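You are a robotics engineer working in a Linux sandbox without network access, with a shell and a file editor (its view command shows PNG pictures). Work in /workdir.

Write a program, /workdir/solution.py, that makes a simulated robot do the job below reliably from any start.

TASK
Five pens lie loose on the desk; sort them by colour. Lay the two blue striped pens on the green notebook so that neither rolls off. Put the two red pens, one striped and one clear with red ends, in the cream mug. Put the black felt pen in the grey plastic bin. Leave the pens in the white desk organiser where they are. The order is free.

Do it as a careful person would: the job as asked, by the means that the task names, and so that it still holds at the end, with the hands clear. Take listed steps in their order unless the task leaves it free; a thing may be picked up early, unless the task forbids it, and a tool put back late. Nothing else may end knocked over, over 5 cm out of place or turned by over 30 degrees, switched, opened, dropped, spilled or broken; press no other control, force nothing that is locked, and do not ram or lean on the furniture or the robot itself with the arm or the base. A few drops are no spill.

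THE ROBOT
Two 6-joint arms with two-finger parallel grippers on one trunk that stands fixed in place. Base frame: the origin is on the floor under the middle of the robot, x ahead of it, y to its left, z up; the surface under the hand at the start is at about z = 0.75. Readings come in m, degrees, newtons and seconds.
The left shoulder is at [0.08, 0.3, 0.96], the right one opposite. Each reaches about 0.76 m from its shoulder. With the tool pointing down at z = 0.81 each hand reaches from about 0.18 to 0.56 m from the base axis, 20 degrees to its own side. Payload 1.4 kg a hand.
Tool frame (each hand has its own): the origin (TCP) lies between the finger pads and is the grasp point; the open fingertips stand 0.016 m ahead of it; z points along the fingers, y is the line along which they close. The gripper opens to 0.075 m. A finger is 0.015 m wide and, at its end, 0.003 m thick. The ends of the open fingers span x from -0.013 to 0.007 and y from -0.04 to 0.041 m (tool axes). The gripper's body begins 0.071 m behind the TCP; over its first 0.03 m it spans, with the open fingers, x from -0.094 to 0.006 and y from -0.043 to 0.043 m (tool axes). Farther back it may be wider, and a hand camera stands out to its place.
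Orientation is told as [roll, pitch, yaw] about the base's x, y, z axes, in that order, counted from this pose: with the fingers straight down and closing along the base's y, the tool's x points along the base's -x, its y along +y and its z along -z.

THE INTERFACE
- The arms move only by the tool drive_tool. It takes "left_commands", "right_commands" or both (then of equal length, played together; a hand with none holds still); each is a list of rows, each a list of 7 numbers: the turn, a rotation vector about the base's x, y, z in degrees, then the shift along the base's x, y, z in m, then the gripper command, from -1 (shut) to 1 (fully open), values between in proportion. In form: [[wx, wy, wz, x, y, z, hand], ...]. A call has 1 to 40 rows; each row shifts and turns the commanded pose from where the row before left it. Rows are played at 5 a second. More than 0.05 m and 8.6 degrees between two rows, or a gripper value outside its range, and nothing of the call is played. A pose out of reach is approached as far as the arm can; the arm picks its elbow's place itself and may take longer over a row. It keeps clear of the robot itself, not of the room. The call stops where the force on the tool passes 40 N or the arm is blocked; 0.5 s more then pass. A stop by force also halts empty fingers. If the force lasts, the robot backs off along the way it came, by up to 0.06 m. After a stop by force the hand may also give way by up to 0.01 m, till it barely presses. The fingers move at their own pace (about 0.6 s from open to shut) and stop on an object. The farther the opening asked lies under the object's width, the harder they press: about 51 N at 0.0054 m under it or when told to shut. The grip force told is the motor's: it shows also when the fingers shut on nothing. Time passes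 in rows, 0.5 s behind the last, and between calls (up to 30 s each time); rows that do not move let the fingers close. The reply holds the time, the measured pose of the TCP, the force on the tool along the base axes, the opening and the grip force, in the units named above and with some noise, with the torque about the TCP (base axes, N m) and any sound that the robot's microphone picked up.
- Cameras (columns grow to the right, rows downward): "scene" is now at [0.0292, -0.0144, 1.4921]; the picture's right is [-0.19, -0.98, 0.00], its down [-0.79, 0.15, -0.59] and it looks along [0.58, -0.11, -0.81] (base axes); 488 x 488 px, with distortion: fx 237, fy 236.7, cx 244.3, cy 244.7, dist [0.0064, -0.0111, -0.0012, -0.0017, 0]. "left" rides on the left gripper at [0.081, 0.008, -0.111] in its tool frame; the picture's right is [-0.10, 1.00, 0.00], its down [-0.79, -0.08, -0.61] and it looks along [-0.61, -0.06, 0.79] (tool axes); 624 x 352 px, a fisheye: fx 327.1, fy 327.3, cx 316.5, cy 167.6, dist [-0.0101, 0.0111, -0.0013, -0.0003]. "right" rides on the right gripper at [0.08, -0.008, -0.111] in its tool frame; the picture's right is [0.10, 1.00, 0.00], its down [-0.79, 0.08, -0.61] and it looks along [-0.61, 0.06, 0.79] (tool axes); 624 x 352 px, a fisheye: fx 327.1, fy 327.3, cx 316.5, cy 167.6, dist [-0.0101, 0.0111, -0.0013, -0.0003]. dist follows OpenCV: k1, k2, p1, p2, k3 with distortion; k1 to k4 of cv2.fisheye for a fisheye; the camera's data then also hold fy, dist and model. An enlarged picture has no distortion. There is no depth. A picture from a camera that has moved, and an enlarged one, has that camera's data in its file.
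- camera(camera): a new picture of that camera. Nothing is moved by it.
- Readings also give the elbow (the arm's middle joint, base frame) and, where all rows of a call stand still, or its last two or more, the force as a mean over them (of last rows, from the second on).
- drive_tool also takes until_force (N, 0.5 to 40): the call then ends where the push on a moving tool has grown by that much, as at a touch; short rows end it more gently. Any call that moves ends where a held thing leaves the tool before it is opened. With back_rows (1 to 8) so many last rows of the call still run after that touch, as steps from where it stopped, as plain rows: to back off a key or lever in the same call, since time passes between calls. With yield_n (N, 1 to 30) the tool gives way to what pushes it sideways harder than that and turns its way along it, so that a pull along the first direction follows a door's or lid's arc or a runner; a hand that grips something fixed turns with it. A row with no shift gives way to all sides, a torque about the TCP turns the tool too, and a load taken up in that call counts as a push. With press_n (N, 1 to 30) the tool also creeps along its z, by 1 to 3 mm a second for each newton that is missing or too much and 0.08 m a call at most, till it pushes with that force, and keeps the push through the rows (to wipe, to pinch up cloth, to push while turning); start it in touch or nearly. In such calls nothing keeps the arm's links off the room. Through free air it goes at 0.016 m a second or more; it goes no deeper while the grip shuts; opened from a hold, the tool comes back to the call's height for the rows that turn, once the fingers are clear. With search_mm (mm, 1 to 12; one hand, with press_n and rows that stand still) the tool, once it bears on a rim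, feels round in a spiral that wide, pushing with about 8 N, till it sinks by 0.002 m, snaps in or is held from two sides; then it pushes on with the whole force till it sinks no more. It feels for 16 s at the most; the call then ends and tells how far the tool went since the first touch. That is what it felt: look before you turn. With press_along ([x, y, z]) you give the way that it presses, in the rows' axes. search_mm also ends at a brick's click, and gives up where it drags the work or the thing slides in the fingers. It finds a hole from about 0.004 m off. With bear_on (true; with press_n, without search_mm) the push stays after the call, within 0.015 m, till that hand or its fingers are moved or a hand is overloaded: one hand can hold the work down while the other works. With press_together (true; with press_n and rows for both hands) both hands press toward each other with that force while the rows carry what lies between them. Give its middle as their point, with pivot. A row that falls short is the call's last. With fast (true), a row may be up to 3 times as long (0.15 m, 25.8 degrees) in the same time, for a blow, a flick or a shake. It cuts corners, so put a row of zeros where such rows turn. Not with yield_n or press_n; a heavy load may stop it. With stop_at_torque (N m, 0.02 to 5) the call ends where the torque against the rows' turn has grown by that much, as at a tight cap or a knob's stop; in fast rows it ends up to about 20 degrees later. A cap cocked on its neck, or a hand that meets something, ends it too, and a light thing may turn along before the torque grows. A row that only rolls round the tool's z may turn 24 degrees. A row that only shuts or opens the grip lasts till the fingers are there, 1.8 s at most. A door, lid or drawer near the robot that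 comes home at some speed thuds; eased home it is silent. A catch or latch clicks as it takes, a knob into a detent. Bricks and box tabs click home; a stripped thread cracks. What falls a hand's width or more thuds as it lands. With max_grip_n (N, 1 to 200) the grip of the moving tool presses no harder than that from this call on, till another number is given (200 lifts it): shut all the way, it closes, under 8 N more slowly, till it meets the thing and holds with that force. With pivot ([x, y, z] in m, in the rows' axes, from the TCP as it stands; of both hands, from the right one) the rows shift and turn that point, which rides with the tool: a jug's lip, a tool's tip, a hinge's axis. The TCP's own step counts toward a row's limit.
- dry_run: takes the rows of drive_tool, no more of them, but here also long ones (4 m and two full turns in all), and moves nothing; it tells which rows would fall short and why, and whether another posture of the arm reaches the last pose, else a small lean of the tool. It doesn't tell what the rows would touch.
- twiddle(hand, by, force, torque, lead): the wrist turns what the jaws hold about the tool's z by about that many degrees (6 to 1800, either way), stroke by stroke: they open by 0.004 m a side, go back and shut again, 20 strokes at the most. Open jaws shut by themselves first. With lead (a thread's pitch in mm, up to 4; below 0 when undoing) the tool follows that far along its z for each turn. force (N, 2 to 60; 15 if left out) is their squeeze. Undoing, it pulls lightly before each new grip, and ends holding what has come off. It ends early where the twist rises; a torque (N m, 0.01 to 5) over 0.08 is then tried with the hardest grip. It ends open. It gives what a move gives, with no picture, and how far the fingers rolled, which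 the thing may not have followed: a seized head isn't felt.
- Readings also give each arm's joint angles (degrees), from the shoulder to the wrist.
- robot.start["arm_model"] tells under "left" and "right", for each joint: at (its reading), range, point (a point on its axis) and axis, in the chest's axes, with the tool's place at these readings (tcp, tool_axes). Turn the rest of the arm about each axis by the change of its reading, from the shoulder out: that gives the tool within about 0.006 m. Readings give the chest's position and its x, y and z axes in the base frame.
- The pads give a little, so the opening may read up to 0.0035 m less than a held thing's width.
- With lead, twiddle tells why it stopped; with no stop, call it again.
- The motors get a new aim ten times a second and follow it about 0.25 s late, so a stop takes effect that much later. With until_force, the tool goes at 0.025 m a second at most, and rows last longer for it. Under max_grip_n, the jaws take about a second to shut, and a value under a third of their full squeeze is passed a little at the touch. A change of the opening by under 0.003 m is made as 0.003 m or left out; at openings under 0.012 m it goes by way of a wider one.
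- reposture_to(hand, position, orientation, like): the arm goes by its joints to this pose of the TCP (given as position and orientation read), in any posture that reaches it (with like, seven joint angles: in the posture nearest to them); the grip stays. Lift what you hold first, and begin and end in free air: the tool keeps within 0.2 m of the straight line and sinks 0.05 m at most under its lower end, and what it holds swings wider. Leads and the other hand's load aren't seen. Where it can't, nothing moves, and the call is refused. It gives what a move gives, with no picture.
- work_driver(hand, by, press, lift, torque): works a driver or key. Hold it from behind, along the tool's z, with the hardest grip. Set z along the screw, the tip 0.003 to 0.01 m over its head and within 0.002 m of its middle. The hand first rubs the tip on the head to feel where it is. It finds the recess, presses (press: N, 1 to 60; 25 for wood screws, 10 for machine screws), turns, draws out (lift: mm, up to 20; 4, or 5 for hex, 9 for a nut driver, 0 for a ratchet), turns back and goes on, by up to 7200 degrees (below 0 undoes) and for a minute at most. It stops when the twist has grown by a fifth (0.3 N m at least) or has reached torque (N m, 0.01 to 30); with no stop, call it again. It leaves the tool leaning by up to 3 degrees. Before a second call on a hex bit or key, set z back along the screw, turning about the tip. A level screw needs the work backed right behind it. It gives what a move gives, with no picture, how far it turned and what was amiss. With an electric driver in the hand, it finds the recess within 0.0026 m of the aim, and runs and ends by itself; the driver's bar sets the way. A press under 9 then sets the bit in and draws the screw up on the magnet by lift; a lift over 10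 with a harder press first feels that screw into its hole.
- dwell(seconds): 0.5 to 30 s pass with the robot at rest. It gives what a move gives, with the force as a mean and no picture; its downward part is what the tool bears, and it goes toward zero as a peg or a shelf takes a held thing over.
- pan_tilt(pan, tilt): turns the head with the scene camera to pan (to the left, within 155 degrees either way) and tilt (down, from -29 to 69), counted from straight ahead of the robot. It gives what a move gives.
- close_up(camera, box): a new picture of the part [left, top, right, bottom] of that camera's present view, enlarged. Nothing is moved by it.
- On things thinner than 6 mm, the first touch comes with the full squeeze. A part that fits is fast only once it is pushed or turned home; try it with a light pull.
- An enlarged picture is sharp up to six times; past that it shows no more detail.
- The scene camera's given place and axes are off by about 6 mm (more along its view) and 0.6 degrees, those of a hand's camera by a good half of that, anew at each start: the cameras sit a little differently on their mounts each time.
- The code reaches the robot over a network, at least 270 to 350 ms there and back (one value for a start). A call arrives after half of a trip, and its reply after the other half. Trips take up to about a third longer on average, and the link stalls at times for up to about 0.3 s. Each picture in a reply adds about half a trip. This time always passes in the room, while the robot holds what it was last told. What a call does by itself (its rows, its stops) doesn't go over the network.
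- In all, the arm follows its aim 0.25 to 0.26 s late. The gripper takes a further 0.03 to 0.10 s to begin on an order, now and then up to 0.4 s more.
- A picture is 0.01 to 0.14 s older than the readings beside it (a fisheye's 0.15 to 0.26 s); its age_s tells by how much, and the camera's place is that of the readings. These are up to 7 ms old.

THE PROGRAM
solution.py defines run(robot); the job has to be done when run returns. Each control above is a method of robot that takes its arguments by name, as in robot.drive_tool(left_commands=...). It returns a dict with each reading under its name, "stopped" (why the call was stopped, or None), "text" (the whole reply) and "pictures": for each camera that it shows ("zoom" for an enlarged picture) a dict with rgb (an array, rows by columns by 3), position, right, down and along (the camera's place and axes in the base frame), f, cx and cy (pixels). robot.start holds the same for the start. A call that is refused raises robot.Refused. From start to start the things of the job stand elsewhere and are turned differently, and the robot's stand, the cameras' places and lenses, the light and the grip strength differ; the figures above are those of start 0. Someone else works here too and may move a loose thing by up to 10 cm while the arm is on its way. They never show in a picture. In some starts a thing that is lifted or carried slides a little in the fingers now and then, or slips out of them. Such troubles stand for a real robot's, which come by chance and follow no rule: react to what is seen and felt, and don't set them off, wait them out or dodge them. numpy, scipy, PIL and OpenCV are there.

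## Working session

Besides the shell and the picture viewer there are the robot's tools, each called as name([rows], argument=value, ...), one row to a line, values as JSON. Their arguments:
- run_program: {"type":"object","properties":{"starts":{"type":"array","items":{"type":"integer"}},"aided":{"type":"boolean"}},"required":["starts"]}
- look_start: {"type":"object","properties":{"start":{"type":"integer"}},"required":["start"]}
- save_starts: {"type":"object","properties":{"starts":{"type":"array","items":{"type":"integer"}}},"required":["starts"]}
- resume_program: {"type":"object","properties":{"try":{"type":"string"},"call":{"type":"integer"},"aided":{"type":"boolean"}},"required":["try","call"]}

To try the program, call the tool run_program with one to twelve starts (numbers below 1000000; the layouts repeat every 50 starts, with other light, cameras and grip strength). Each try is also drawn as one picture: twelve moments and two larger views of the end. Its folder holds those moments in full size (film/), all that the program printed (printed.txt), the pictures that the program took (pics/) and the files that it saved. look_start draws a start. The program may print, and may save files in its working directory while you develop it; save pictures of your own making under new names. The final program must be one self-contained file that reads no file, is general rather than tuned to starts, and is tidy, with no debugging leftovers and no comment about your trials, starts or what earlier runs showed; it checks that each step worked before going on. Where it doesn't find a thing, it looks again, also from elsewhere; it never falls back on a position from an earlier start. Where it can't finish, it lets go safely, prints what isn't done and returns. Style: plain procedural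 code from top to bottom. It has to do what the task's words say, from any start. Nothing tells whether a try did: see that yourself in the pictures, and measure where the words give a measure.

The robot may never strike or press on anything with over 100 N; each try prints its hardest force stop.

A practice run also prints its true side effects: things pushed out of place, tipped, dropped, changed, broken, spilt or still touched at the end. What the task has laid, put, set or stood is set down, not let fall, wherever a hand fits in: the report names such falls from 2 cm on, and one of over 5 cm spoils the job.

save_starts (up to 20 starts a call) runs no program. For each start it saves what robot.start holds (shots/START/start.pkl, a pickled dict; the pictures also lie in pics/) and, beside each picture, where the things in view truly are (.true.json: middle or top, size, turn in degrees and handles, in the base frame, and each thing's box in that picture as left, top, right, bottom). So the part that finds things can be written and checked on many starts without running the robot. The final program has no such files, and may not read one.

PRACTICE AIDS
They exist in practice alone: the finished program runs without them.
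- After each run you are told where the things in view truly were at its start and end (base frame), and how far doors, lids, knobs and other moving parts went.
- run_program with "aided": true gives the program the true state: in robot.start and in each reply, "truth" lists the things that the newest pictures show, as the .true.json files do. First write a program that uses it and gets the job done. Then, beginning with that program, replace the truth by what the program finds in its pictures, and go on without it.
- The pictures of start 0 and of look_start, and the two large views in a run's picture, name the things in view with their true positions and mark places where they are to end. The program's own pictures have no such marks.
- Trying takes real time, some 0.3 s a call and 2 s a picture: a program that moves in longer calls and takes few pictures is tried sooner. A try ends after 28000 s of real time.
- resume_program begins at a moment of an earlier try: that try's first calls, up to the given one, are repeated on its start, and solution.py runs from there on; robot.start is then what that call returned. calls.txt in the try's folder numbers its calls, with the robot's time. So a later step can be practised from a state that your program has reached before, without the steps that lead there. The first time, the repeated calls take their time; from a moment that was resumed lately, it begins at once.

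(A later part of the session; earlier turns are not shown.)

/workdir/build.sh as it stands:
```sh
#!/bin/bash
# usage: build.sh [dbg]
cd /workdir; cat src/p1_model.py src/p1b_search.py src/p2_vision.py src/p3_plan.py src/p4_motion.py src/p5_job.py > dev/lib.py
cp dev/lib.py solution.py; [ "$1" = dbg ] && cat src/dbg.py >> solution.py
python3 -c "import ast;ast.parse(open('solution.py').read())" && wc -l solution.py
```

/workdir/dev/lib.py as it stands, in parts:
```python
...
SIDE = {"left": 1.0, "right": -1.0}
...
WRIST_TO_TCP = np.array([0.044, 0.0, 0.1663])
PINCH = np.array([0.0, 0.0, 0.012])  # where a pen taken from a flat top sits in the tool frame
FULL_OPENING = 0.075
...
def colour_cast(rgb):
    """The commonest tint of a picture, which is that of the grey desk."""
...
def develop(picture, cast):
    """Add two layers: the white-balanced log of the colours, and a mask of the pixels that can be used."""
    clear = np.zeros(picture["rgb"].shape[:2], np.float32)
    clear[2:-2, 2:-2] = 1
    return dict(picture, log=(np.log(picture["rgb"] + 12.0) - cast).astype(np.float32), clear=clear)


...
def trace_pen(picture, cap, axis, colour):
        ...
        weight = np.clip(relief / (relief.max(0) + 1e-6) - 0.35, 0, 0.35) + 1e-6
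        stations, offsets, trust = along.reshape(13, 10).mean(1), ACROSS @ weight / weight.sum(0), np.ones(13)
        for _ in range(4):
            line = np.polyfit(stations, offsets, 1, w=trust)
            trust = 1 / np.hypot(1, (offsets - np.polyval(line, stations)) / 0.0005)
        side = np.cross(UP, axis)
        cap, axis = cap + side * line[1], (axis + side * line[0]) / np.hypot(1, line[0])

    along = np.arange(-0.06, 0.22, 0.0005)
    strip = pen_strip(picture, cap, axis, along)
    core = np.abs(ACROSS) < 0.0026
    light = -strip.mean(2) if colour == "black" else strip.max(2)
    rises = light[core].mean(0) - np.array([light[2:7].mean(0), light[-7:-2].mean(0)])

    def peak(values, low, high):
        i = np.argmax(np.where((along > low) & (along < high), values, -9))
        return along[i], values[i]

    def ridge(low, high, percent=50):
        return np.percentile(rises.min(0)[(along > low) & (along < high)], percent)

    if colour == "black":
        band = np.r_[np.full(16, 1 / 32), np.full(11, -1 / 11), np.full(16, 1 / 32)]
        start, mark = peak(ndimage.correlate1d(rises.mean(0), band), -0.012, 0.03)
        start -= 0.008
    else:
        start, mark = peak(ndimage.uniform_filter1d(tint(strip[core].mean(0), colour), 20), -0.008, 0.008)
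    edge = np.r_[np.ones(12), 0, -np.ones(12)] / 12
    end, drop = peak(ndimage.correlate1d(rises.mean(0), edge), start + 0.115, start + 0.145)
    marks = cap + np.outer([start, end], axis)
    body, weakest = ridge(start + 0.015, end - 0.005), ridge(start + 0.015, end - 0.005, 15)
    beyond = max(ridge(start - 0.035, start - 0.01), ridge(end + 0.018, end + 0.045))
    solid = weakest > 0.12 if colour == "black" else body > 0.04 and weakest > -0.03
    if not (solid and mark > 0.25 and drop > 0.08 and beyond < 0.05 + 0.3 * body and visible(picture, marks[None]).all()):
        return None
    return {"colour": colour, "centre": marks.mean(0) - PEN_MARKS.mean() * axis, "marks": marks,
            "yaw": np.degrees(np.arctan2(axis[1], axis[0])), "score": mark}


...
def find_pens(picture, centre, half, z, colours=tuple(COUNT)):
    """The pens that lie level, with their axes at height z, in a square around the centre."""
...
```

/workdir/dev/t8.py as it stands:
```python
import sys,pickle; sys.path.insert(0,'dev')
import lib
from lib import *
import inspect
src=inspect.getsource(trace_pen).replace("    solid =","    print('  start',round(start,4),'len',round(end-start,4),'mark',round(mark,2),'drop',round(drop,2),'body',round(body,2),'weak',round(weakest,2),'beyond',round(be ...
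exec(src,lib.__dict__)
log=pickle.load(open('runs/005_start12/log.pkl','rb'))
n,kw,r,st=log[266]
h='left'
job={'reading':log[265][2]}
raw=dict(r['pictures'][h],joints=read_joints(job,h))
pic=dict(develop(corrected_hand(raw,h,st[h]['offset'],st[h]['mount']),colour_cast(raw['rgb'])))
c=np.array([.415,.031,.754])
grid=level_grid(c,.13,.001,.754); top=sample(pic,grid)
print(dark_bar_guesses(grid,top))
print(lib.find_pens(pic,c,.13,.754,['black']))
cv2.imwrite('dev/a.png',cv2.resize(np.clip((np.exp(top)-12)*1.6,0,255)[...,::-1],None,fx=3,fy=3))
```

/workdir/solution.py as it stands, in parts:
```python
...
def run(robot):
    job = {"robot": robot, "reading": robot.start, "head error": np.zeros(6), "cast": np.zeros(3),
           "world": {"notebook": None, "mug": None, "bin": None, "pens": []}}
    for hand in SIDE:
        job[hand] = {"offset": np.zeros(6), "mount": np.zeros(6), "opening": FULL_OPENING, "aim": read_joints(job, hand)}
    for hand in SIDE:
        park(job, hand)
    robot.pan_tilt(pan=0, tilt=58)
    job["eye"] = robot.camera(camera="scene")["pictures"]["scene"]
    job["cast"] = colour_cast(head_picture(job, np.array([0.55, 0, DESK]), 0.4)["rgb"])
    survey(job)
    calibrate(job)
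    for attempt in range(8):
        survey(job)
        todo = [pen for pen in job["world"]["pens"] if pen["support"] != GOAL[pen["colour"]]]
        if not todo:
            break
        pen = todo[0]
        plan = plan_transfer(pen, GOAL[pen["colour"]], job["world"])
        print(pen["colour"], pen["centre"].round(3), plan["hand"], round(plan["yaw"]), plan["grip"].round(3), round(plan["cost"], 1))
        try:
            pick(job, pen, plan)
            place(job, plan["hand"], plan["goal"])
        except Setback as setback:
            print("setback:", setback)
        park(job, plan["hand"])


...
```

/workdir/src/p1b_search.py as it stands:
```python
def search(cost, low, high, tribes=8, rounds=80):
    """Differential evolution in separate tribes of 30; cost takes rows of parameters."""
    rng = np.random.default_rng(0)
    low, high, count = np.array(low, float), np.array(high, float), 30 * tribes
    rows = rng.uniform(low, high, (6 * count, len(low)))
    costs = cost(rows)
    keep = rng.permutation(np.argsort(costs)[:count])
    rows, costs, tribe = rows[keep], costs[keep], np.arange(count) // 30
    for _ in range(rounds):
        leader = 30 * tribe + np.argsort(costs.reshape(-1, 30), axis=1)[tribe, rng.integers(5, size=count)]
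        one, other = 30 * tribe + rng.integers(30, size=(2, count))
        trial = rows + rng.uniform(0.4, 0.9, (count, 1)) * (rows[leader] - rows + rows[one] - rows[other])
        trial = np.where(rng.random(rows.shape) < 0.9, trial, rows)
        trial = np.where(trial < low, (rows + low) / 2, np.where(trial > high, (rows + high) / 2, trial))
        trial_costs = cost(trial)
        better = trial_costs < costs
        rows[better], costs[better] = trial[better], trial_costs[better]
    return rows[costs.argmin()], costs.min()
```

```bash
cd /workdir && python3 - <<'E'
import re
p='src/p2_vision.py'; s=open(p).read()
s=s.replace("band), -0.012, 0.03)","band), -0.03, 0.045)").replace("along = np.arange(-0.06, 0.22, 0.0005)","along = np.arange(-0.08, 0.24, 0.0005)")
s=s.replace('solid = weakest > 0.12 if colour == "black" else','solid = body > 0.15 and weakest > 0.03 if colour == "black" else')
open(p,'w').write(s)
p='src/p1_model.py'; s=open(p).read()
s=s.replace("PINCH = np.array([0.0, 0.0, 0.012])","PINCH = np.array([0.0, 0.0, 0.010])")
open(p,'w').write(s)
E
bash build.sh dbg; python3 dev/t8.py 2>&1 | tail -12
cat > dev/t9.py <<'E'
import sys,pickle; sys.path.insert(0,'dev')
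from lib import *
for s in (1,2,12,17):
    L=pickle.load(open(f'runs/003_start{s}/log.pkl','rb'))
    m=np.array([t['centre'] for t in L[0][2] if 'felt' in t['name']][0]); cast=colour_cast(L[2][1]['rgb'])
    out=[]
    for i,(h,pic,r) in enumerate(L):
        p=develop(pic,cast if h not in SIDE else colour_cast(pic['rgb']))
        f=find_pens(p,m+[.05,0,0],.36 if h not in SIDE else .16,.754,['black'])
        out.append(f"{i}{h[0]}:"+",".join(f"{int(1000*np.linalg.norm(q['centre']-m))}/{q['score']:.2f}/{1000*np.linalg.norm(q['marks'][0]-q['marks'][1]):.0f}" for q in f))
    print(s,*out)
E
python3 dev/t9.py
```

```text
1033 solution.py
[ WARN:0@0.631] global loadsave.cpp:1063 imwrite_ Unsupported depth image for selected encoder is fallbacked to CV_8U.
[(array([0.32533964, 0.02051924, 0.754     ]), array([0.9945219 , 0.10452846, 0.        ])), (array([0.44866036, 0.03348076, 0.754     ]), array([-0.9945219 , -0.10452846,  0.        ])), (array([0.38308497, 0.02775517, 0.754     ]), array([0.99862953, 0.05233596, 0.        ])), (array([0.50691503, 0.03424483, 0.754     ]), array([-0.99862953, -0.05233596,  0.        ])), (array([0.42635485, 0.07610948, 0.754     ]), array([0.9781476 , 0.20791169, 0.        ])), (array([0.54764515, 0.10189052, 0.754     ]), array([-0.9781476 , -0.20791169,  0.        ])), (array([0.42733964, 0.02851924, 0.754     ]), array([0.9945219 , 0.10452846, 0.        ])), (array([0.55066036, 0.04148076, 0.754     ]), array([-0.9945219 , -0.10452846,  0.        ]))]
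  start 0.0085 len 0.1425 mark 0.07 drop 0.3 body 0.55 weak -0.17 beyond 0.0 [[False  True]]
  start -0.038 len 0.128 mark 0.18 drop 0.92 body 0.8 weak -0.1 beyond -0.05 [[ True  True]]
  start -0.0355 len 0.129 mark 0.95 drop 0.55 body 0.8 weak -0.1 beyond -0.05 [[ True  True]]
  start 0.019 len 0.129 mark 0.21 drop 0.91 body 0.8 weak -0.1 beyond -0.05 [[ True  True]]
  start -0.001 len 0.115 mark 0.16 drop 0.03 body 0.03 weak -0.0 beyond 0.01 [[ True  True]]
  start -0.008 len 0.119 mark 0.02 drop 0.45 body 0.03 weak -0.01 beyond 0.01 [[ True  True]]
  start -0.038 len 0.1245 mark 0.1 drop 0.04 body 0.59 weak 0.03 beyond 0.12 [[ True  True]]
  start -0.0075 len 0.14 mark 0.03 drop 0.22 body 0.04 weak -0.04 beyond 0.14 [[ True  True]]
[]Traceback (most recent call last):
  File "/workdir/dev/t9.py", line 7, in <module>
    for i,(h,pic,r) in enumerate(L):
          ^^^^^^^^^
ValueError: not enough values to unpack (expected 3, got 2)
```

```bash
cd /workdir && python3 - <<'E'
p='src/p2_vision.py'; s=open(p).read()
s=s.replace('solid = body > 0.15 and weakest > 0.03 if colour == "black" else','solid = body + weakest > 0.27 if colour == "black" else')
open(p,'w').write(s)
p='src/p4_motion.py'; s=open(p).read()
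import re
s=re.sub(r'        print\("   touch".*\n','',s)
open(p,'w').write(s)
E
bash build.sh dbg; sed -i 's/todo = \[pen for pen in job\["world"\]\["pens"\] if /todo = [pen for pen in job["world"]["pens"] if pen["colour"] == "black" and /; s/for attempt in range(8)/for attempt in range(2)/' solution.py
sed -i 's/for i,(h,pic,r) in enumerate(L):/for i,(h,pic,*r) in enumerate(L):/' dev/t9.py; python3 dev/t9.py
```

```text
1032 solution.py
1 0s:16/0.28/128 1z:17/0.73/128 2z:17/0.73/128 3z:17/0.75/128 4z:17/0.78/128 5z:18/0.85/128 6l:6/0.38/130 7l:19/0.48/135 8l:4/0.57/130 9l:19/0.53/137 10l:2/0.36/129 11l:15/0.78/136 12l:8/0.42/130 13l:2/0.80/120 14l:9/0.75/134 15l:4/0.88/131 16l:8/0.53/131 17l:3/0.42/130 18l:8/0.39/128 19l:11/0.73/128 20r:2/0.42/131 21r:2/0.57/129 22r:4/0.39/132 23r:2/0.28/131 24r:2/0.49/130,181/0.34/126 25r:5/0.53/129 26r:7/0.74/130 27r:3/0.45/129 28r:3/0.30/132 29r:3/0.75/130 30r:7/0.76/131 31r:5/0.29/133 32r:3/0.45/129,109/0.45/115 33r:2/0.35/129
2 0s:4/0.68/127 1z:3/0.97/129,421/0.51/145 2z:4/1.01/129 3z:4/0.96/129,421/0.40/145 4z: 5z:4/1.00/129 6l: 7l:25/0.45/121 8l:16/0.38/128 9l:34/0.54/118 10l:16/0.36/128 11l: 12l:25/0.39/120 13l:23/0.66/122 14l:24/0.55/122 15l:20/0.71/124 16l:16/0.39/122 17l:19/0.41/124 18l:15/0.30/129 19l:11/0.28/128 20r:12/0.41/129 21r:11/0.52/128 22r:15/0.37/132 23r:8/0.44/128 24r:191/0.42/131,11/0.31/130 25r:11/0.44/128 26r:18/0.63/130 27r:10/0.33/127 28r:13/0.27/131 29r:11/0.63/127 30r:16/0.64/128 31r:14/0.32/132 32r:112/0.44/116 33r:7/0.32/128
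12 0s:5/0.30/131 1z:6/1.17/131,344/0.29/124 2z:6/0.99/130 3z:6/1.15/130,344/0.31/123 4z:6/1.06/131 5z:7/1.04/131 6l: 7l:7/0.31/129 8l:6/0.43/130 9l:7/0.74/129 10l:6/0.36/130 11l:8/0.62/130 12l:4/0.73/132 13l:4/0.29/133 14l:6/0.31/130 15l: 16l:5/0.35/131 17l:4/0.35/131 18l:4/0.34/131 19l:5/0.31/132 20r:6/0.38/127 21r:7/0.55/129 22r:4/0.35/127,156/0.31/142 23r: 24r: 25r:112/0.37/118 26r:2/0.29/129 27r:3/0.29/128 28r: 29r:3/0.30/129 30r:2/0.34/128 31r:5/0.59/130 32r:3/0.39/128 33r:6/0.57/129
17 0s:20/0.58/129 1z:19/0.82/130 2z:19/0.84/130 3z:19/0.86/130 4z: 5z:19/0.90/130 6l:8/0.33/130 7l:16/0.51/133,122/0.27/145 8l:4/0.65/129 9l:15/0.64/133 10l:4/0.31/128 11l:8/0.88/134 12l:11/0.55/126 13l:5/0.75/116 14l:4/0.79/132 15l:2/0.88/129 16l:8/0.62/126 17l:4/0.44/129 18l:11/0.68/128 19l:218/0.66/123,5/0.47/131 20r:16/0.39/133 21r:8/0.52/129 22r:188/0.49/126,12/0.39/130 23r:11/0.54/130 24r:20/0.70/132 25r:9/0.44/129 26r:16/0.30/133 27r:17/0.46/133 28r:10/0.53/131,113/0.49/121 29r:4/0.35/130 30r:7/0.38/128,126/0.30/116 31r:153/0.52/134,10/0.36/130 32r:9/0.43/131 33r:6/0.41/130
```

run_program(starts=[12,3], aided=true)

```text
start 12: the program ran to its end; ended at 149 s after 93 calls; force stops 0; side effects: pen was dropped, not set down; felt pen was let fall 6 cm into its place; picture: runs/006_start12/film.png
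truly, at the start (base frame, m): clear gel pen middle [0.417, 0.15, 0.754], turned -90.0 degrees; mug middle [0.587, 0.333, 0.797], turned 108.0 degrees; striped ballpoint pen middle [0.417, 0.09, 0.754], turned -90.0 degrees; felt pen middle [0.417, 0.03, 0.754], turned -90.0 degrees; parts bin middle [0.722, -0.034, 0.812], turned 60.0 degrees; striped ballpoint pen middle [0.417, -0.03, 0.754], turned -90.0 degrees; notebook middle [0.456, -0.295, 0.756], turned 15.0 degrees; striped ballpoint pen middle [0.417, -0.09, 0.754], turned -90.0 degrees; new sealing strip middle [0.6, -0.3, 0.754], turned -90.0 degrees; new sealing strip length middle [0.6, -0.342, 0.753], turned to 0.0 degrees (shut 0.0, open 50.0); new sealing strip length middle [0.6, -0.258, 0.753], turned to 0.0 degrees (shut 0.0, open 50.0); new sealing strip length middle [0.6, -0.384, 0.753], turned to -0.0 degrees (shut 0.0, open 50.0); new sealing strip length middle [0.6, -0.216, 0.753], turned to -0.0 degrees (shut 0.0, open 50.0); new sealing strip length middle [0.6, -0.426, 0.753], turned to -0.0 degrees (shut 0.0, open 50.0); new sealing strip length middle [0.6, -0.174, 0.753], turned to -0.0 degrees (shut 0.0, open 50.0); steel screw dish middle [0.662, -0.215, 0.76], turned -90.0 degrees
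truly, at the end (base frame, m): clear gel pen middle [0.417, 0.15, 0.754], turned -90.0 degrees; mug middle [0.587, 0.333, 0.797], turned 108.0 degrees; striped ballpoint pen middle [0.417, 0.09, 0.754], turned -90.0 degrees; felt pen middle [0.703, -0.064, 0.758], turned 57.0 degrees; parts bin middle [0.722, -0.034, 0.813], turned 60.0 degrees; striped ballpoint pen middle [0.417, -0.03, 0.754], turned -90.0 degrees; notebook middle [0.456, -0.295, 0.756], turned 15.0 degrees; striped ballpoint pen middle [0.417, -0.09, 0.754], turned -90.0 degrees; new sealing strip length middle [0.6, -0.426, 0.753], turned to -0.0 degrees (shut 0.0, open 50.0); new foam gasket middle [0.602, -0.63, 0.753], turned -90.0 degrees; new sealing strip length middle [0.6, -0.384, 0.753], turned to -0.0 degrees (shut 0.0, open 50.0)
truly, parts that move: new sealing strip length turns from 0 (shut) to 50 (open) degrees: 0 at the start, 0 to 0 on the way, 0 at the end; new sealing strip length turns from 0 (shut) to 50 (open) degrees: 0 at the start, 0 to 0 on the way, 0 at the end; new sealing strip length turns from 0 (shut) to 50 (open) degrees: -0 at the start, -0 to -0 on the way, -0 at the end; new sealing strip length turns from 0 (shut) to 50 (open) degrees: -0 at the start, -0 to -0 on the way, -0 at the end; new sealing strip length turns from 0 (shut) to 50 (open) degrees: -0 at the start, -0 to -0 on the way, -0 at the end; new sealing strip length turns from 0 (shut) to 50 (open) degrees: -0 at the start, -0 to -0 on the way, -0 at the end; rubber sealing strip length turns from 0 (shut) to 50 (open) degrees: -0 at the start, -0 to -0 on the way, -0 at the end; right release button slides from 0 (shut) to 3 (open) mm: -0 at the start, -0 to -0 on the way, -0 at the end
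  # survey call 18 t=5.5  mug [-1. -4.] 0.87 bin [ 2. -6.] 0.60 notebook [  2. -10.] 0.97 [('blue', 'd', 415, -97, 0), ('blue', 'd', 415, -37, 0), ('black', 'd', 415, 22, 0), ('red', 'd', 415, 83, 0), ('red', 'd', 415, 144, 0)]
  # cal [ 0.5  0.1  0.7 -0.2 -0.3  0.1] [-0.2  0.1  0.6 -0.4  0.3  0.1]
  # survey call 50 t=65.9  mug [-2.  5.] 0.86 bin [-0.  2.] 0.58 notebook [1. 2.] 0.96 [('blue', 'd', 414, -88, 0), ('blue', 'd', 414, -28, 0), ('black', 'd', 414, 31, 0), ('red', 'd', 414, 92, 0), ('red', 'd', 414, 152, 0), ('black', 'd', 703, -316, 97)]
black [0.415 0.031 0.754] left 0 [-0.045 -0.303] 36.2
   hand sees [-0.1 -0.   0. ] 0.1
   # picked call 66 err [ 1. -3. -1.] tool [-1. -3.  1.] tilt 89/88 foot 0.773 w 0.0069
   release cost 34.5
   again None
   # release call 76 err [-1. -5.  2.] tool [-2. -5.  1.] tilt 157/22 foot 0.754 w 0.0069 [-1.2, 0.3, 1.6]
  # survey call 93 t=137.6  mug [-2.  5.] 0.86 bin [-0.  2.] 0.59 notebook [1. 2.] 0.95 [('blue', 'd', 414, -88, 0), ('blue', 'd', 414, -28, 0), ('red', 'd', 414, 92, 0), ('red', 'd', 414, 152, 0)]

start 3: the program ran to its end; ended at 162 s after 89 calls; force stops 0; side effects: pen is still touched; picture: runs/006_start3/film.png
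truly, at the start (base frame, m): clear gel pen middle [0.367, 0.15, 0.754], turned -90.0 degrees; mug middle [0.651, 0.208, 0.797], turned 81.0 degrees; striped ballpoint pen middle [0.367, 0.09, 0.754], turned -90.0 degrees; felt pen middle [0.367, 0.03, 0.754], turned -90.0 degrees; parts bin middle [0.611, -0.068, 0.812], turned 83.0 degrees; striped ballpoint pen middle [0.367, -0.03, 0.754], turned -90.0 degrees; notebook middle [0.389, -0.326, 0.756], turned 37.0 degrees; striped ballpoint pen middle [0.367, -0.09, 0.754], turned -90.0 degrees; new sealing strip middle [0.55, -0.3, 0.754], turned -90.0 degrees; new sealing strip length middle [0.55, -0.258, 0.753], turned to 0.0 degrees (shut 0.0, open 50.0); new sealing strip length middle [0.55, -0.342, 0.753], turned to 0.0 degrees (shut 0.0, open 50.0); new sealing strip length middle [0.55, -0.216, 0.753], turned to -0.0 degrees (shut 0.0, open 50.0); new sealing strip length middle [0.55, -0.384, 0.753], turned to -0.0 degrees (shut 0.0, open 50.0); new sealing strip length middle [0.55, -0.426, 0.753], turned to -0.0 degrees (shut 0.0, open 50.0); steel screw dish middle [0.612, -0.215, 0.76], turned -90.0 degrees; power lead connector middle [0.66, -0.32, 0.755], turned 0.0 degrees
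truly, at the end (base frame, m): clear gel pen middle [0.367, 0.15, 0.754], turned -90.0 degrees; mug middle [0.651, 0.208, 0.797], turned 81.0 degrees; striped ballpoint pen middle [0.367, 0.09, 0.754], turned -90.0 degrees; felt pen middle [0.272, -0.516, 0.943], turned -118.0 degrees; parts bin middle [0.598, -0.068, 0.813], turned 84.0 degrees; striped ballpoint pen middle [0.367, -0.03, 0.754], turned -90.0 degrees; notebook middle [0.389, -0.326, 0.756], turned 37.0 degrees; striped ballpoint pen middle [0.367, -0.09, 0.754], turned -90.0 degrees; new sealing strip length middle [0.55, -0.426, 0.753], turned to -0.0 degrees (shut 0.0, open 50.0); new foam gasket middle [0.552, -0.63, 0.753], turned -90.0 degrees; new sealing strip length middle [0.55, -0.384, 0.753], turned to -0.0 degrees (shut 0.0, open 50.0); new sealing strip length middle [0.55, -0.342, 0.753], turned to 0.0 degrees (shut 0.0, open 50.0); new sealing strip middle [0.55, -0.3, 0.754], turned -90.0 degrees; new sealing strip length middle [0.55, -0.258, 0.753], turned to 0.0 degrees (shut 0.0, open 50.0); round mouse mat middle [0.617, 0.618, 0.751], turned -90.0 degrees
truly, parts that move: new sealing strip length turns from 0 (shut) to 50 (open) degrees: 0 at the start, 0 to 0 on the way, 0 at the end; new sealing strip length turns from 0 (shut) to 50 (open) degrees: 0 at the start, 0 to 0 on the way, 0 at the end; new sealing strip length turns from 0 (shut) to 50 (open) degrees: -0 at the start, -0 to -0 on the way, -0 at the end; new sealing strip length turns from 0 (shut) to 50 (open) degrees: -0 at the start, -0 to -0 on the way, -0 at the end; new sealing strip length turns from 0 (shut) to 50 (open) degrees: -0 at the start, -0 to -0 on the way, -0 at the end; new sealing strip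 length turns from 0 (shut) to 50 (open) degrees: -0 at the start, -0 to -0 on the way, -0 at the end; new sealing strip length turns from 0 (shut) to 50 (open) degrees: 0 at the start, 0 to 0 on the way, 0 at the end
  # survey call 21 t=5.6  mug [14. -3.] 0.80 bin [-46.   3.] 0.62 notebook [11.  0.] 0.95 [('blue', 'd', 377, -92, 0), ('blue', 'd', 378, -32, 0), ('black', 'd', 378, 27, 0), ('red', 'd', 378, 87, 0), ('red', 'd', 378, 147, 0), ('black', 'd', 665, -320, 99)]
  # cal [-2.   0.2  0.4 -0.7  0.4  1.3] [-1.9  0.4  1.8  2.8 -0.3  2.5]
  # survey call 57 t=77.1  mug [-10. -17.] 0.79 bin [-74.  -7.] 0.45 notebook [-18.  -8.] 0.94 [('blue', 'd', 353, -100, -1), ('blue', 'd', 354, -40, -1), ('black', 'd', 355, 18, -1), ('red', 'd', 357, 78, -1), ('red', 'd', 358, 138, -1), ('black', 'd', 272, 415, -89)]
black [0.356 0.018 0.754] right -1 [ 0.017 13.525] 1.0
   hand sees [-1.7  0.6  0. ] 0.1
   # picked call 72 err [12. 11. -1.] tool [-11.  11.   4.] tilt 89/90 foot 0.777 w 0.0067
   release cost 0.6
   again None
   ## call 76 parts bin moved [0.611, -0.068, 0.812] 83.0 -> [0.608, -0.068, 0.813] 83.0
setback: something holds the right hand back
   ## call 77 parts bin moved [0.608, -0.068, 0.813] 83.0 -> [0.598, -0.068, 0.813] 84.0
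  # survey call 89 t=149.9  mug [-10. -17.] 0.78 bin [-15. -16.] 0.49 notebook [-18.  -9.] 0.95 [('blue', 'd', 353, -100, -1), ('blue', 'd', 354, -40, -1), ('red', 'd', 357, 78, -1), ('red', 'd', 358, 138, -1)]
```

```bash
cd /workdir && cat > dev/show.py <<'E'
import sys,pickle,numpy as np,cv2
# show.py run i j k ... -> dev/a.png
log=pickle.load(open(f'runs/{sys.argv[1]}/log.pkl','rb'))
if len(sys.argv)==2:
    print(' '.join(f"{i}:{n[:3]}{kw.get('camera','')[:1]}" for i,(n,kw,r,st) in enumerate(log) if r.get('pictures')))
else:
    ims=[]
    for i in map(int,sys.argv[2:]):
        im=list(log[i][2]['pictures'].values())[0]['rgb'][...,::-1]
        c=np.zeros((488,624 if im.shape[1]>500 else 488,3),np.uint8); c[:im.shape[0],:im.shape[1]]=im
        cv2.putText(c,str(i),(5,20),0,.7,(0,255,255),2); ims.append(c)
    n=3 if len(ims)!=4 else 2
    rows=[np.hstack(ims[i:i+n]) for i in range(0,len(ims),n)]; w=max(r.shape[1] for r in rows)
    cv2.imwrite('dev/a.png',np.vstack([np.pad(r,((0,0),(0,w-r.shape[1]),(0,0))) for r in rows]))
E
python3 dev/show.py 006_start3; python3 dev/show.py 006_start3 9 10 48 49 50 81
```

```text
3:cams 4:clos 5:clos 6:clos 7:clos 8:clos 9:clos 10:clos 11:clos 12:clos 13:clos 14:clos 15:clos 16:clos 17:clos 18:clos 19:clos 20:clos 22:caml 24:caml 26:caml 28:caml 30:caml 33:camr 35:camr 37:camr 39:camr 41:camr 43:clos 44:clos 45:clos 46:clos 47:clos 48:clos 49:clos 50:clos 51:clos 52:clos 53:clos 54:clos 55:clos 56:clos 58:camr 73:clos 74:camr 77:clos 78:clos 79:clos 80:clos 81:clos 82:clos 83:clos 84:clos 85:clos 86:clos 87:clos 88:clos
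```

View /workdir/dev/a.png

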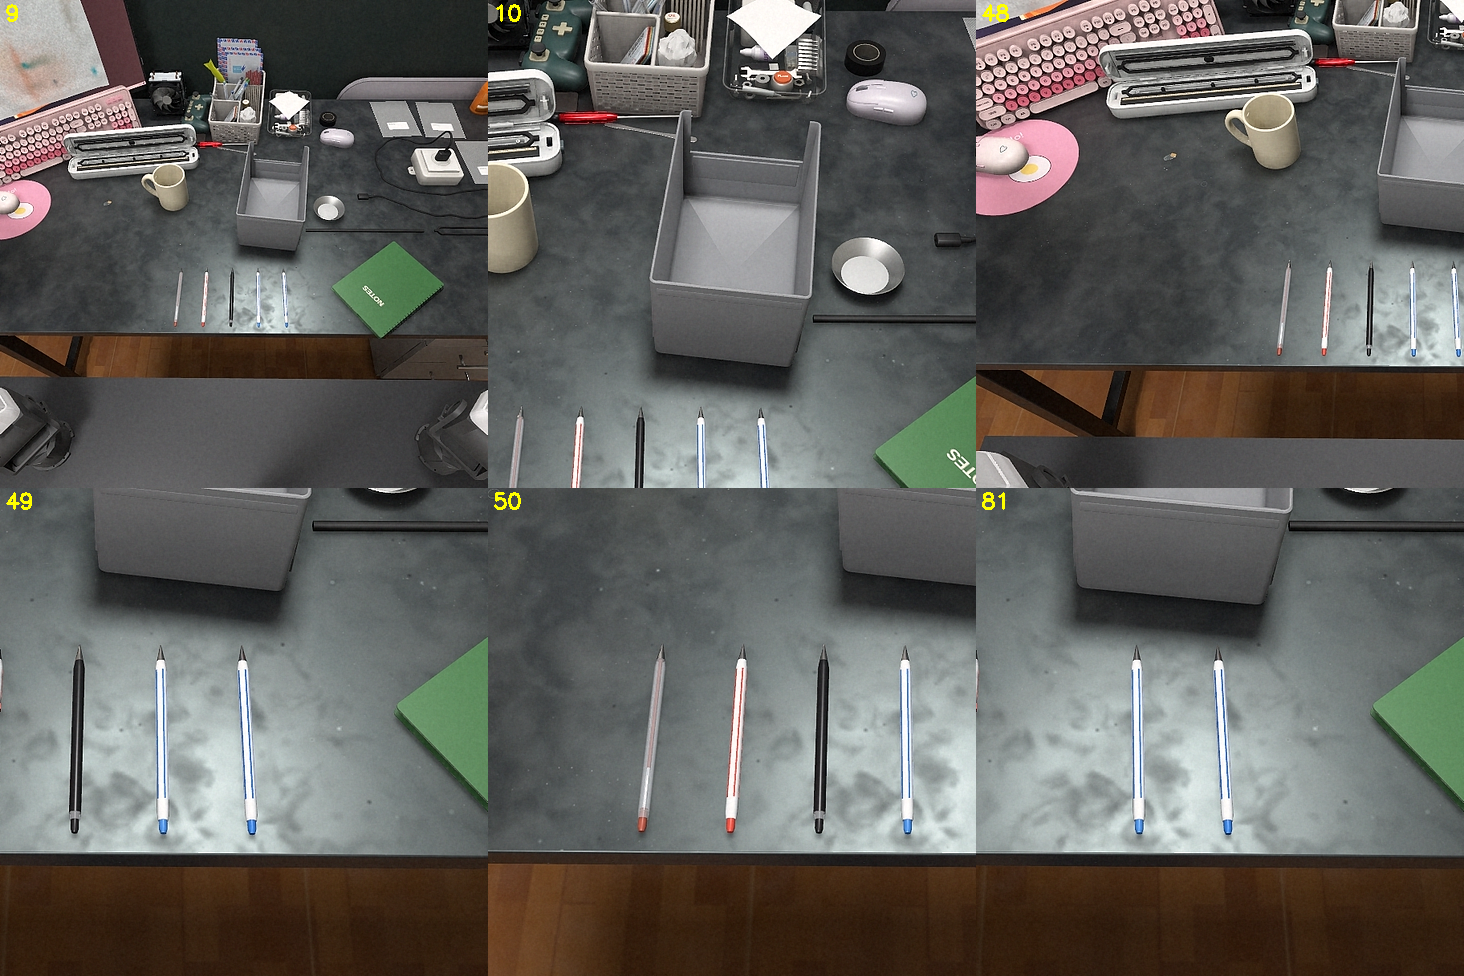

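View /workdir/runs/006_start12/film.png

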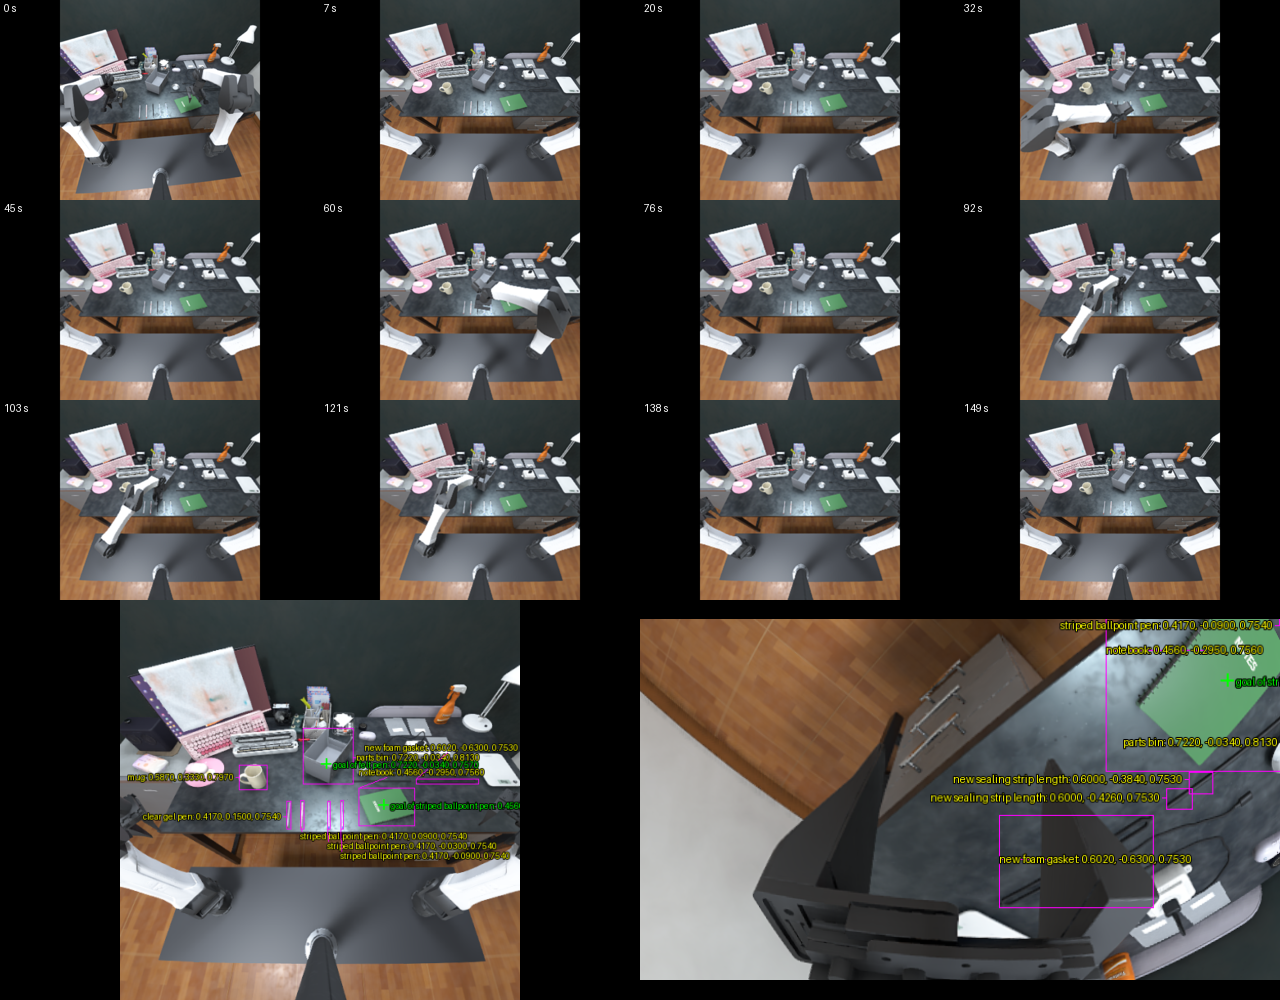

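```bash
cd /workdir && sed -n 68,82p runs/006_start12/calls.txt | cut -c1-200; python3 - <<'E'
import pickle
log=pickle.load(open('runs/006_start12/log.pkl','rb'))
for i in range(73,79):
    n,kw,r,st=log[i]
    print(i,n,r.get('clock'),r.get('left_position'),r.get('left_orientation'),[t for t in r['truth'] if 'felt' in t['name']])
E
```

```text
68 115.6 s drive_tool
69 115.9 s close_up
70 117.2 s camera
71 120.6 s drive_tool
72 121.8 s drive_tool
73 123.0 s drive_tool
74 124.2 s drive_tool
75 126.6 s drive_tool
76 127.0 s close_up
77 128.5 s drive_tool
78 131.9 s drive_tool
79 132.2 s camera
80 137.6 s drive_tool
81 137.9 s close_up
82 139.2 s close_up
73 drive_tool 124.2 [0.6752, -0.038, 0.89] [0.5, -67.8, -30.6] [{'name': 'felt pen', 'centre': [0.668, -0.034, 0.841], 'size': [0.008, 0.008, 0.146], 'yaw': -119.0, 'tilt': 157, 'foot_top_z': [0.772, 0.91]}]
74 drive_tool 126.6 [0.6756, -0.038, 0.8723] [0.5, -67.8, -30.6] [{'name': 'felt pen', 'centre': [0.668, -0.034, 0.823], 'size': [0.008, 0.008, 0.146], 'yaw': -119.0, 'tilt': 157, 'foot_top_z': [0.755, 0.892]}]
75 close_up None None None [{'name': 'felt pen', 'centre': [0.668, -0.034, 0.823], 'size': [0.008, 0.008, 0.146], 'yaw': -119.0, 'tilt': 157, 'foot_top_z': [0.754, 0.892]}]
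76 drive_tool 128.5 [0.6753, -0.0379, 0.8717] [0.6, -67.8, -30.7] [{'name': 'felt pen', 'centre': [0.703, -0.064, 0.758], 'size': [0.008, 0.008, 0.146], 'yaw': 57.0, 'tilt': 90, 'foot_top_z': [0.752, 0.763]}]
77 drive_tool 131.9 [0.6745, -0.037, 1.0063] [0.6, -67.6, -30.7] [{'name': 'felt pen', 'centre': [0.703, -0.064, 0.758], 'size': [0.008, 0.008, 0.146], 'yaw': 57.0, 'tilt': 90, 'foot_top_z': [0.752, 0.763]}]
78 camera None None None [{'name': 'felt pen', 'centre': [0.703, -0.064, 0.758], 'size': [0.008, 0.008, 0.146], 'yaw': 57.0, 'tilt': 90, 'foot_top_z': [0.752, 0.763]}]
```

```bash
cd /workdir && cat > solution.py <<'E'
def run(robot):
    def go(rows):
        r = robot.drive_tool(left_commands=rows)
        print(r["left_position"], r["left_contact_force"], [(t["centre"], t["tilt"], t["foot_top_z"]) for t in r["truth"] if "felt" in t["name"]], [l for l in r["text"].split("\n") if "sound" in l])
    for _ in range(4):
        go([[0, 0, 0, 0, 0, -0.003, -1], [0] * 6 + [-1]])
    go([[0] * 6 + [-0.36]] * 4)
    go([[0, 0, 0, 0, 0, 0.02, -0.36]] * 5)
E
```

```text
(no output)
```

resume_program(try="006_start12", call=76, aided=true)

```text
start 12: the program ran to its end; ended at 137 s after 6 calls; force stops 0; side effects: pen was dropped, not set down; felt pen was let fall 6 cm into its place; picture: runs/007_start12/film.png
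truly, at the start (base frame, m): clear gel pen middle [0.417, 0.15, 0.754], turned -90.0 degrees; mug middle [0.587, 0.333, 0.797], turned 108.0 degrees; striped ballpoint pen middle [0.417, 0.09, 0.754], turned -90.0 degrees; felt pen middle [0.417, 0.03, 0.754], turned -90.0 degrees; parts bin middle [0.722, -0.034, 0.812], turned 60.0 degrees; striped ballpoint pen middle [0.417, -0.03, 0.754], turned -90.0 degrees; notebook middle [0.456, -0.295, 0.756], turned 15.0 degrees; striped ballpoint pen middle [0.417, -0.09, 0.754], turned -90.0 degrees; new sealing strip middle [0.6, -0.3, 0.754], turned -90.0 degrees; new sealing strip length middle [0.6, -0.342, 0.753], turned to 0.0 degrees (shut 0.0, open 50.0); new sealing strip length middle [0.6, -0.258, 0.753], turned to 0.0 degrees (shut 0.0, open 50.0); new sealing strip length middle [0.6, -0.384, 0.753], turned to -0.0 degrees (shut 0.0, open 50.0); new sealing strip length middle [0.6, -0.216, 0.753], turned to -0.0 degrees (shut 0.0, open 50.0); new sealing strip length middle [0.6, -0.426, 0.753], turned to -0.0 degrees (shut 0.0, open 50.0); new sealing strip length middle [0.6, -0.174, 0.753], turned to -0.0 degrees (shut 0.0, open 50.0); steel screw dish middle [0.662, -0.215, 0.76], turned -90.0 degrees
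truly, at the end (base frame, m): clear gel pen middle [0.417, 0.15, 0.754], turned -90.0 degrees; mug middle [0.587, 0.333, 0.797], turned 108.0 degrees; striped ballpoint pen middle [0.417, 0.09, 0.754], turned -90.0 degrees; felt pen middle [0.702, -0.067, 0.758], turned 57.0 degrees; parts bin middle [0.722, -0.034, 0.813], turned 60.0 degrees; striped ballpoint pen middle [0.417, -0.03, 0.754], turned -90.0 degrees; notebook middle [0.456, -0.295, 0.756], turned 15.0 degrees; striped ballpoint pen middle [0.417, -0.09, 0.754], turned -90.0 degrees; new sealing strip length middle [0.6, -0.174, 0.753], turned to -0.0 degrees (shut 0.0, open 50.0); steel screw dish middle [0.662, -0.215, 0.76], turned -90.0 degrees; new sealing strip length middle [0.6, -0.216, 0.753], turned to -0.0 degrees (shut 0.0, open 50.0); right release button middle [0.843, 0.135, 0.768], slid to -0.0 (shut 0.0, open 0.003); new sealing strip length middle [0.6, -0.258, 0.753], turned to 0.0 degrees (shut 0.0, open 50.0); crumpled tissue middle [0.947, -0.005, 0.821]; new sealing strip middle [0.6, -0.3, 0.754], turned -90.0 degrees; red screwdriver middle [0.909, 0.065, 0.757], turned -178.0 degrees
truly, parts that move: new sealing strip length turns from 0 (shut) to 50 (open) degrees: 0 at the start, 0 to 0 on the way, 0 at the end; new sealing strip length turns from 0 (shut) to 50 (open) degrees: 0 at the start, 0 to 0 on the way, 0 at the end; new sealing strip length turns from 0 (shut) to 50 (open) degrees: -0 at the start, -0 to -0 on the way, -0 at the end; new sealing strip length turns from 0 (shut) to 50 (open) degrees: -0 at the start, -0 to -0 on the way, -0 at the end; new sealing strip length turns from 0 (shut) to 50 (open) degrees: -0 at the start, -0 to -0 on the way, -0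 at the end; new sealing strip length turns from 0 (shut) to 50 (open) degrees: -0 at the start, -0 to -0 on the way, -0 at the end; rubber sealing strip length turns from 0 (shut) to 50 (open) degrees: -0 at the start, -0 to -0 on the way, -0 at the end; right release button slides from 0 (shut) to 3 (open) mm: -0 at the start, -0 to -0 on the way, -0 at the end
[0.676, -0.0388, 0.8718] [-0.5, 0.0, 2.8] [([0.669, -0.034, 0.823], 157, [0.754, 0.892])] []
[0.6764, -0.0389, 0.8719] [-3.2, 1.6, 3.1] [([0.67, -0.035, 0.823], 157, [0.754, 0.892])] []
[0.6767, -0.039, 0.8712] [-6.7, 3.8, 4.1] [([0.67, -0.035, 0.823], 157, [0.754, 0.892])] []
[0.6781, -0.0397, 0.871] [-4.4, 1.1, 3.4] [([0.671, -0.036, 0.823], 157, [0.754, 0.892])] []
[0.6781, -0.0403, 0.8725] [0.4, 0.6, 0.7] [([0.702, -0.067, 0.758], 90, [0.752, 0.763])] []
[0.6752, -0.0377, 0.9373] [-2.3, 1.2, -2.5] [([0.702, -0.067, 0.758], 90, [0.752, 0.763])] []
```

```bash
cd /workdir && bash build.sh dbg && grep -n "def truth_world" -A14 dev/plan.py; cat > dev/tw.py <<'E'
import json,glob,numpy as np
def truth_world(s):
    T={}
    for f in glob.glob(f'/workdir/shots/{s}/pics/*.true.json'):
        d=json.load(open(f)); d=d if isinstance(d,list) else d['things']
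        for t in d: T[(t['name'],round(t['centre'][1],2))]=t
    return world_of(T.values())
def world_of(T):
    w={'pens':[],'mug':None,'bin':None,'notebook':None}
    for t in T:
        c=np.r_[t['centre'][:2],.75]; n=t['name']
        if n=='mug': a=np.radians(t['yaw']); w['mug']={'centre':c-.019*np.array([np.cos(a),np.sin(a),0]),'yaw':t['yaw']}
        if n=='parts bin': w['bin']={'centre':c,'yaw':t['yaw']-90}
        if n=='notebook': w['notebook']={'centre':c,'yaw':t['yaw']+90}
        if n.endswith(' pen'): w['pens'].append({'centre':np.array(t['centre']),'yaw':t['yaw']+90,'name':n,'support':'desk'})
    w['pens'].sort(key=lambda p:-p['centre'][1])
    for p,c in zip(w['pens'],['red','red','black','blue','blue']): p['colour']=c
    return w
E
cd dev; python3 -c "
from tw import *
for s in range(20):
    w=truth_world(s); print(s,len(w['pens']),w['pens'][2]['centre'],w['bin']['centre'][:2],(w['bin']['yaw']+180)%360-180, w['mug']['centre'][:2].round(3))
"
```

```text
1032 solution.py
56:def truth_world(i):
57-    T=json.load(open(f'../shots/{i}/pics/000_scene.true.json'))['things']+json.load(open(f'../shots/{i}/pics/000_left.true.json'))['things'];g=lambda n:[t for t in T if t['name']==n][0]
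58-    m=g('mug');a=np.radians(m['yaw']);b=g('parts bin');n=g('notebook');f=np.array(g('felt pen')['centre'])
59-    return dict(mug=dict(centre=np.array([m['centre'][0]-.019*np.cos(a),m['centre'][1]-.019*np.sin(a),DESK]),yaw=m['yaw']),bin=dict(centre=np.array([*b['centre'][:2],DESK]),yaw=b['yaw']-90),
60-      notebook=dict(centre=np.array([*n['centre'][:2],DESK]),yaw=n['yaw']-90),pens=[dict(centre=f+[0,dy,0],yaw=0.) for dy in(.12,.06,0,-.06,-.12)])
61-if __name__=='__main__':
62-  np.set_printoptions(precision=0,suppress=True,linewidth=220)
63-  for i in range(20):
64-    w=truth_world(i);t0=time.time();out=''
65-    for k,goal in((1,'mug'),(2,'bin')):
66-        res=[]
67-        for h in(['left'] if goal=='mug' else SIDE):
68-            e=.03 if goal=='mug' else .1
69-            x,c=search(lambda X:drop_cost(h,w['pens'][k],goal,w,X),[-.048,-20,-e,-e,0,-25,-70,-115],[.052,40,e,e,.04,100,70,115]);res.append((c,h,x))
70-        c,h,x=min(res,key=lambda r:r[0]);info=[];drop_cost(h,w['pens'][k],goal,w,x[None],info)
0 5 [ 0.417 -0.02   0.754] [ 0.64  -0.059] -172.0 [0.598 0.129]
1 5 [0.317 0.03  0.754] [0.54  0.038] 85.0 [0.53  0.274]
2 5 [0.317 0.03  0.754] [ 0.531 -0.037] 90.0 [0.568 0.268]
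3 5 [0.367 0.03  0.754] [ 0.611 -0.068] -7.0 [0.648 0.189]
4 5 [0.317 0.03  0.754] [0.595 0.001] -23.0 [0.536 0.215]
5 5 [0.367 0.03  0.754] [0.6  0.03] -180.0 [0.54  0.209]
6 5 [0.367 0.03  0.754] [0.563 0.022] 83.0 [0.526 0.34 ]
7 5 [0.417 0.03  0.754] [ 0.649 -0.033] 15.0 [0.685 0.266]
8 5 [0.417 0.08  0.754] [0.609 0.03 ] -103.0 [0.679 0.251]
9 5 [ 0.367 -0.02   0.754] [ 0.568 -0.046] 80.0 [0.561 0.227]
10 5 [ 0.367 -0.02   0.754] [ 0.623 -0.086] 150.0 [0.591 0.238]
11 5 [0.367 0.03  0.754] [ 0.651 -0.02 ] -160.0 [0.575 0.232]
12 5 [0.417 0.03  0.754] [ 0.722 -0.034] -30.0 [0.593 0.315]
13 5 [0.317 0.03  0.754] [ 0.632 -0.04 ] -9.0 [0.498 0.259]
14 5 [0.417 0.03  0.754] [ 0.62  -0.021] -96.0 [0.584 0.195]
15 5 [ 0.367 -0.02   0.754] [ 0.594 -0.061] -13.0 [0.652 0.145]
16 5 [0.417 0.03  0.754] [ 0.654 -0.035] -168.0 [0.604 0.359]
17 5 [0.367 0.08  0.754] [0.571 0.072] -180.0 [0.61  0.318]
18 5 [ 0.367 -0.02   0.754] [ 0.582 -0.059] -96.0 [0.539 0.205]
19 5 [0.417 0.03  0.754] [ 0.646 -0.005] -177.0 [0.609 0.201]
```

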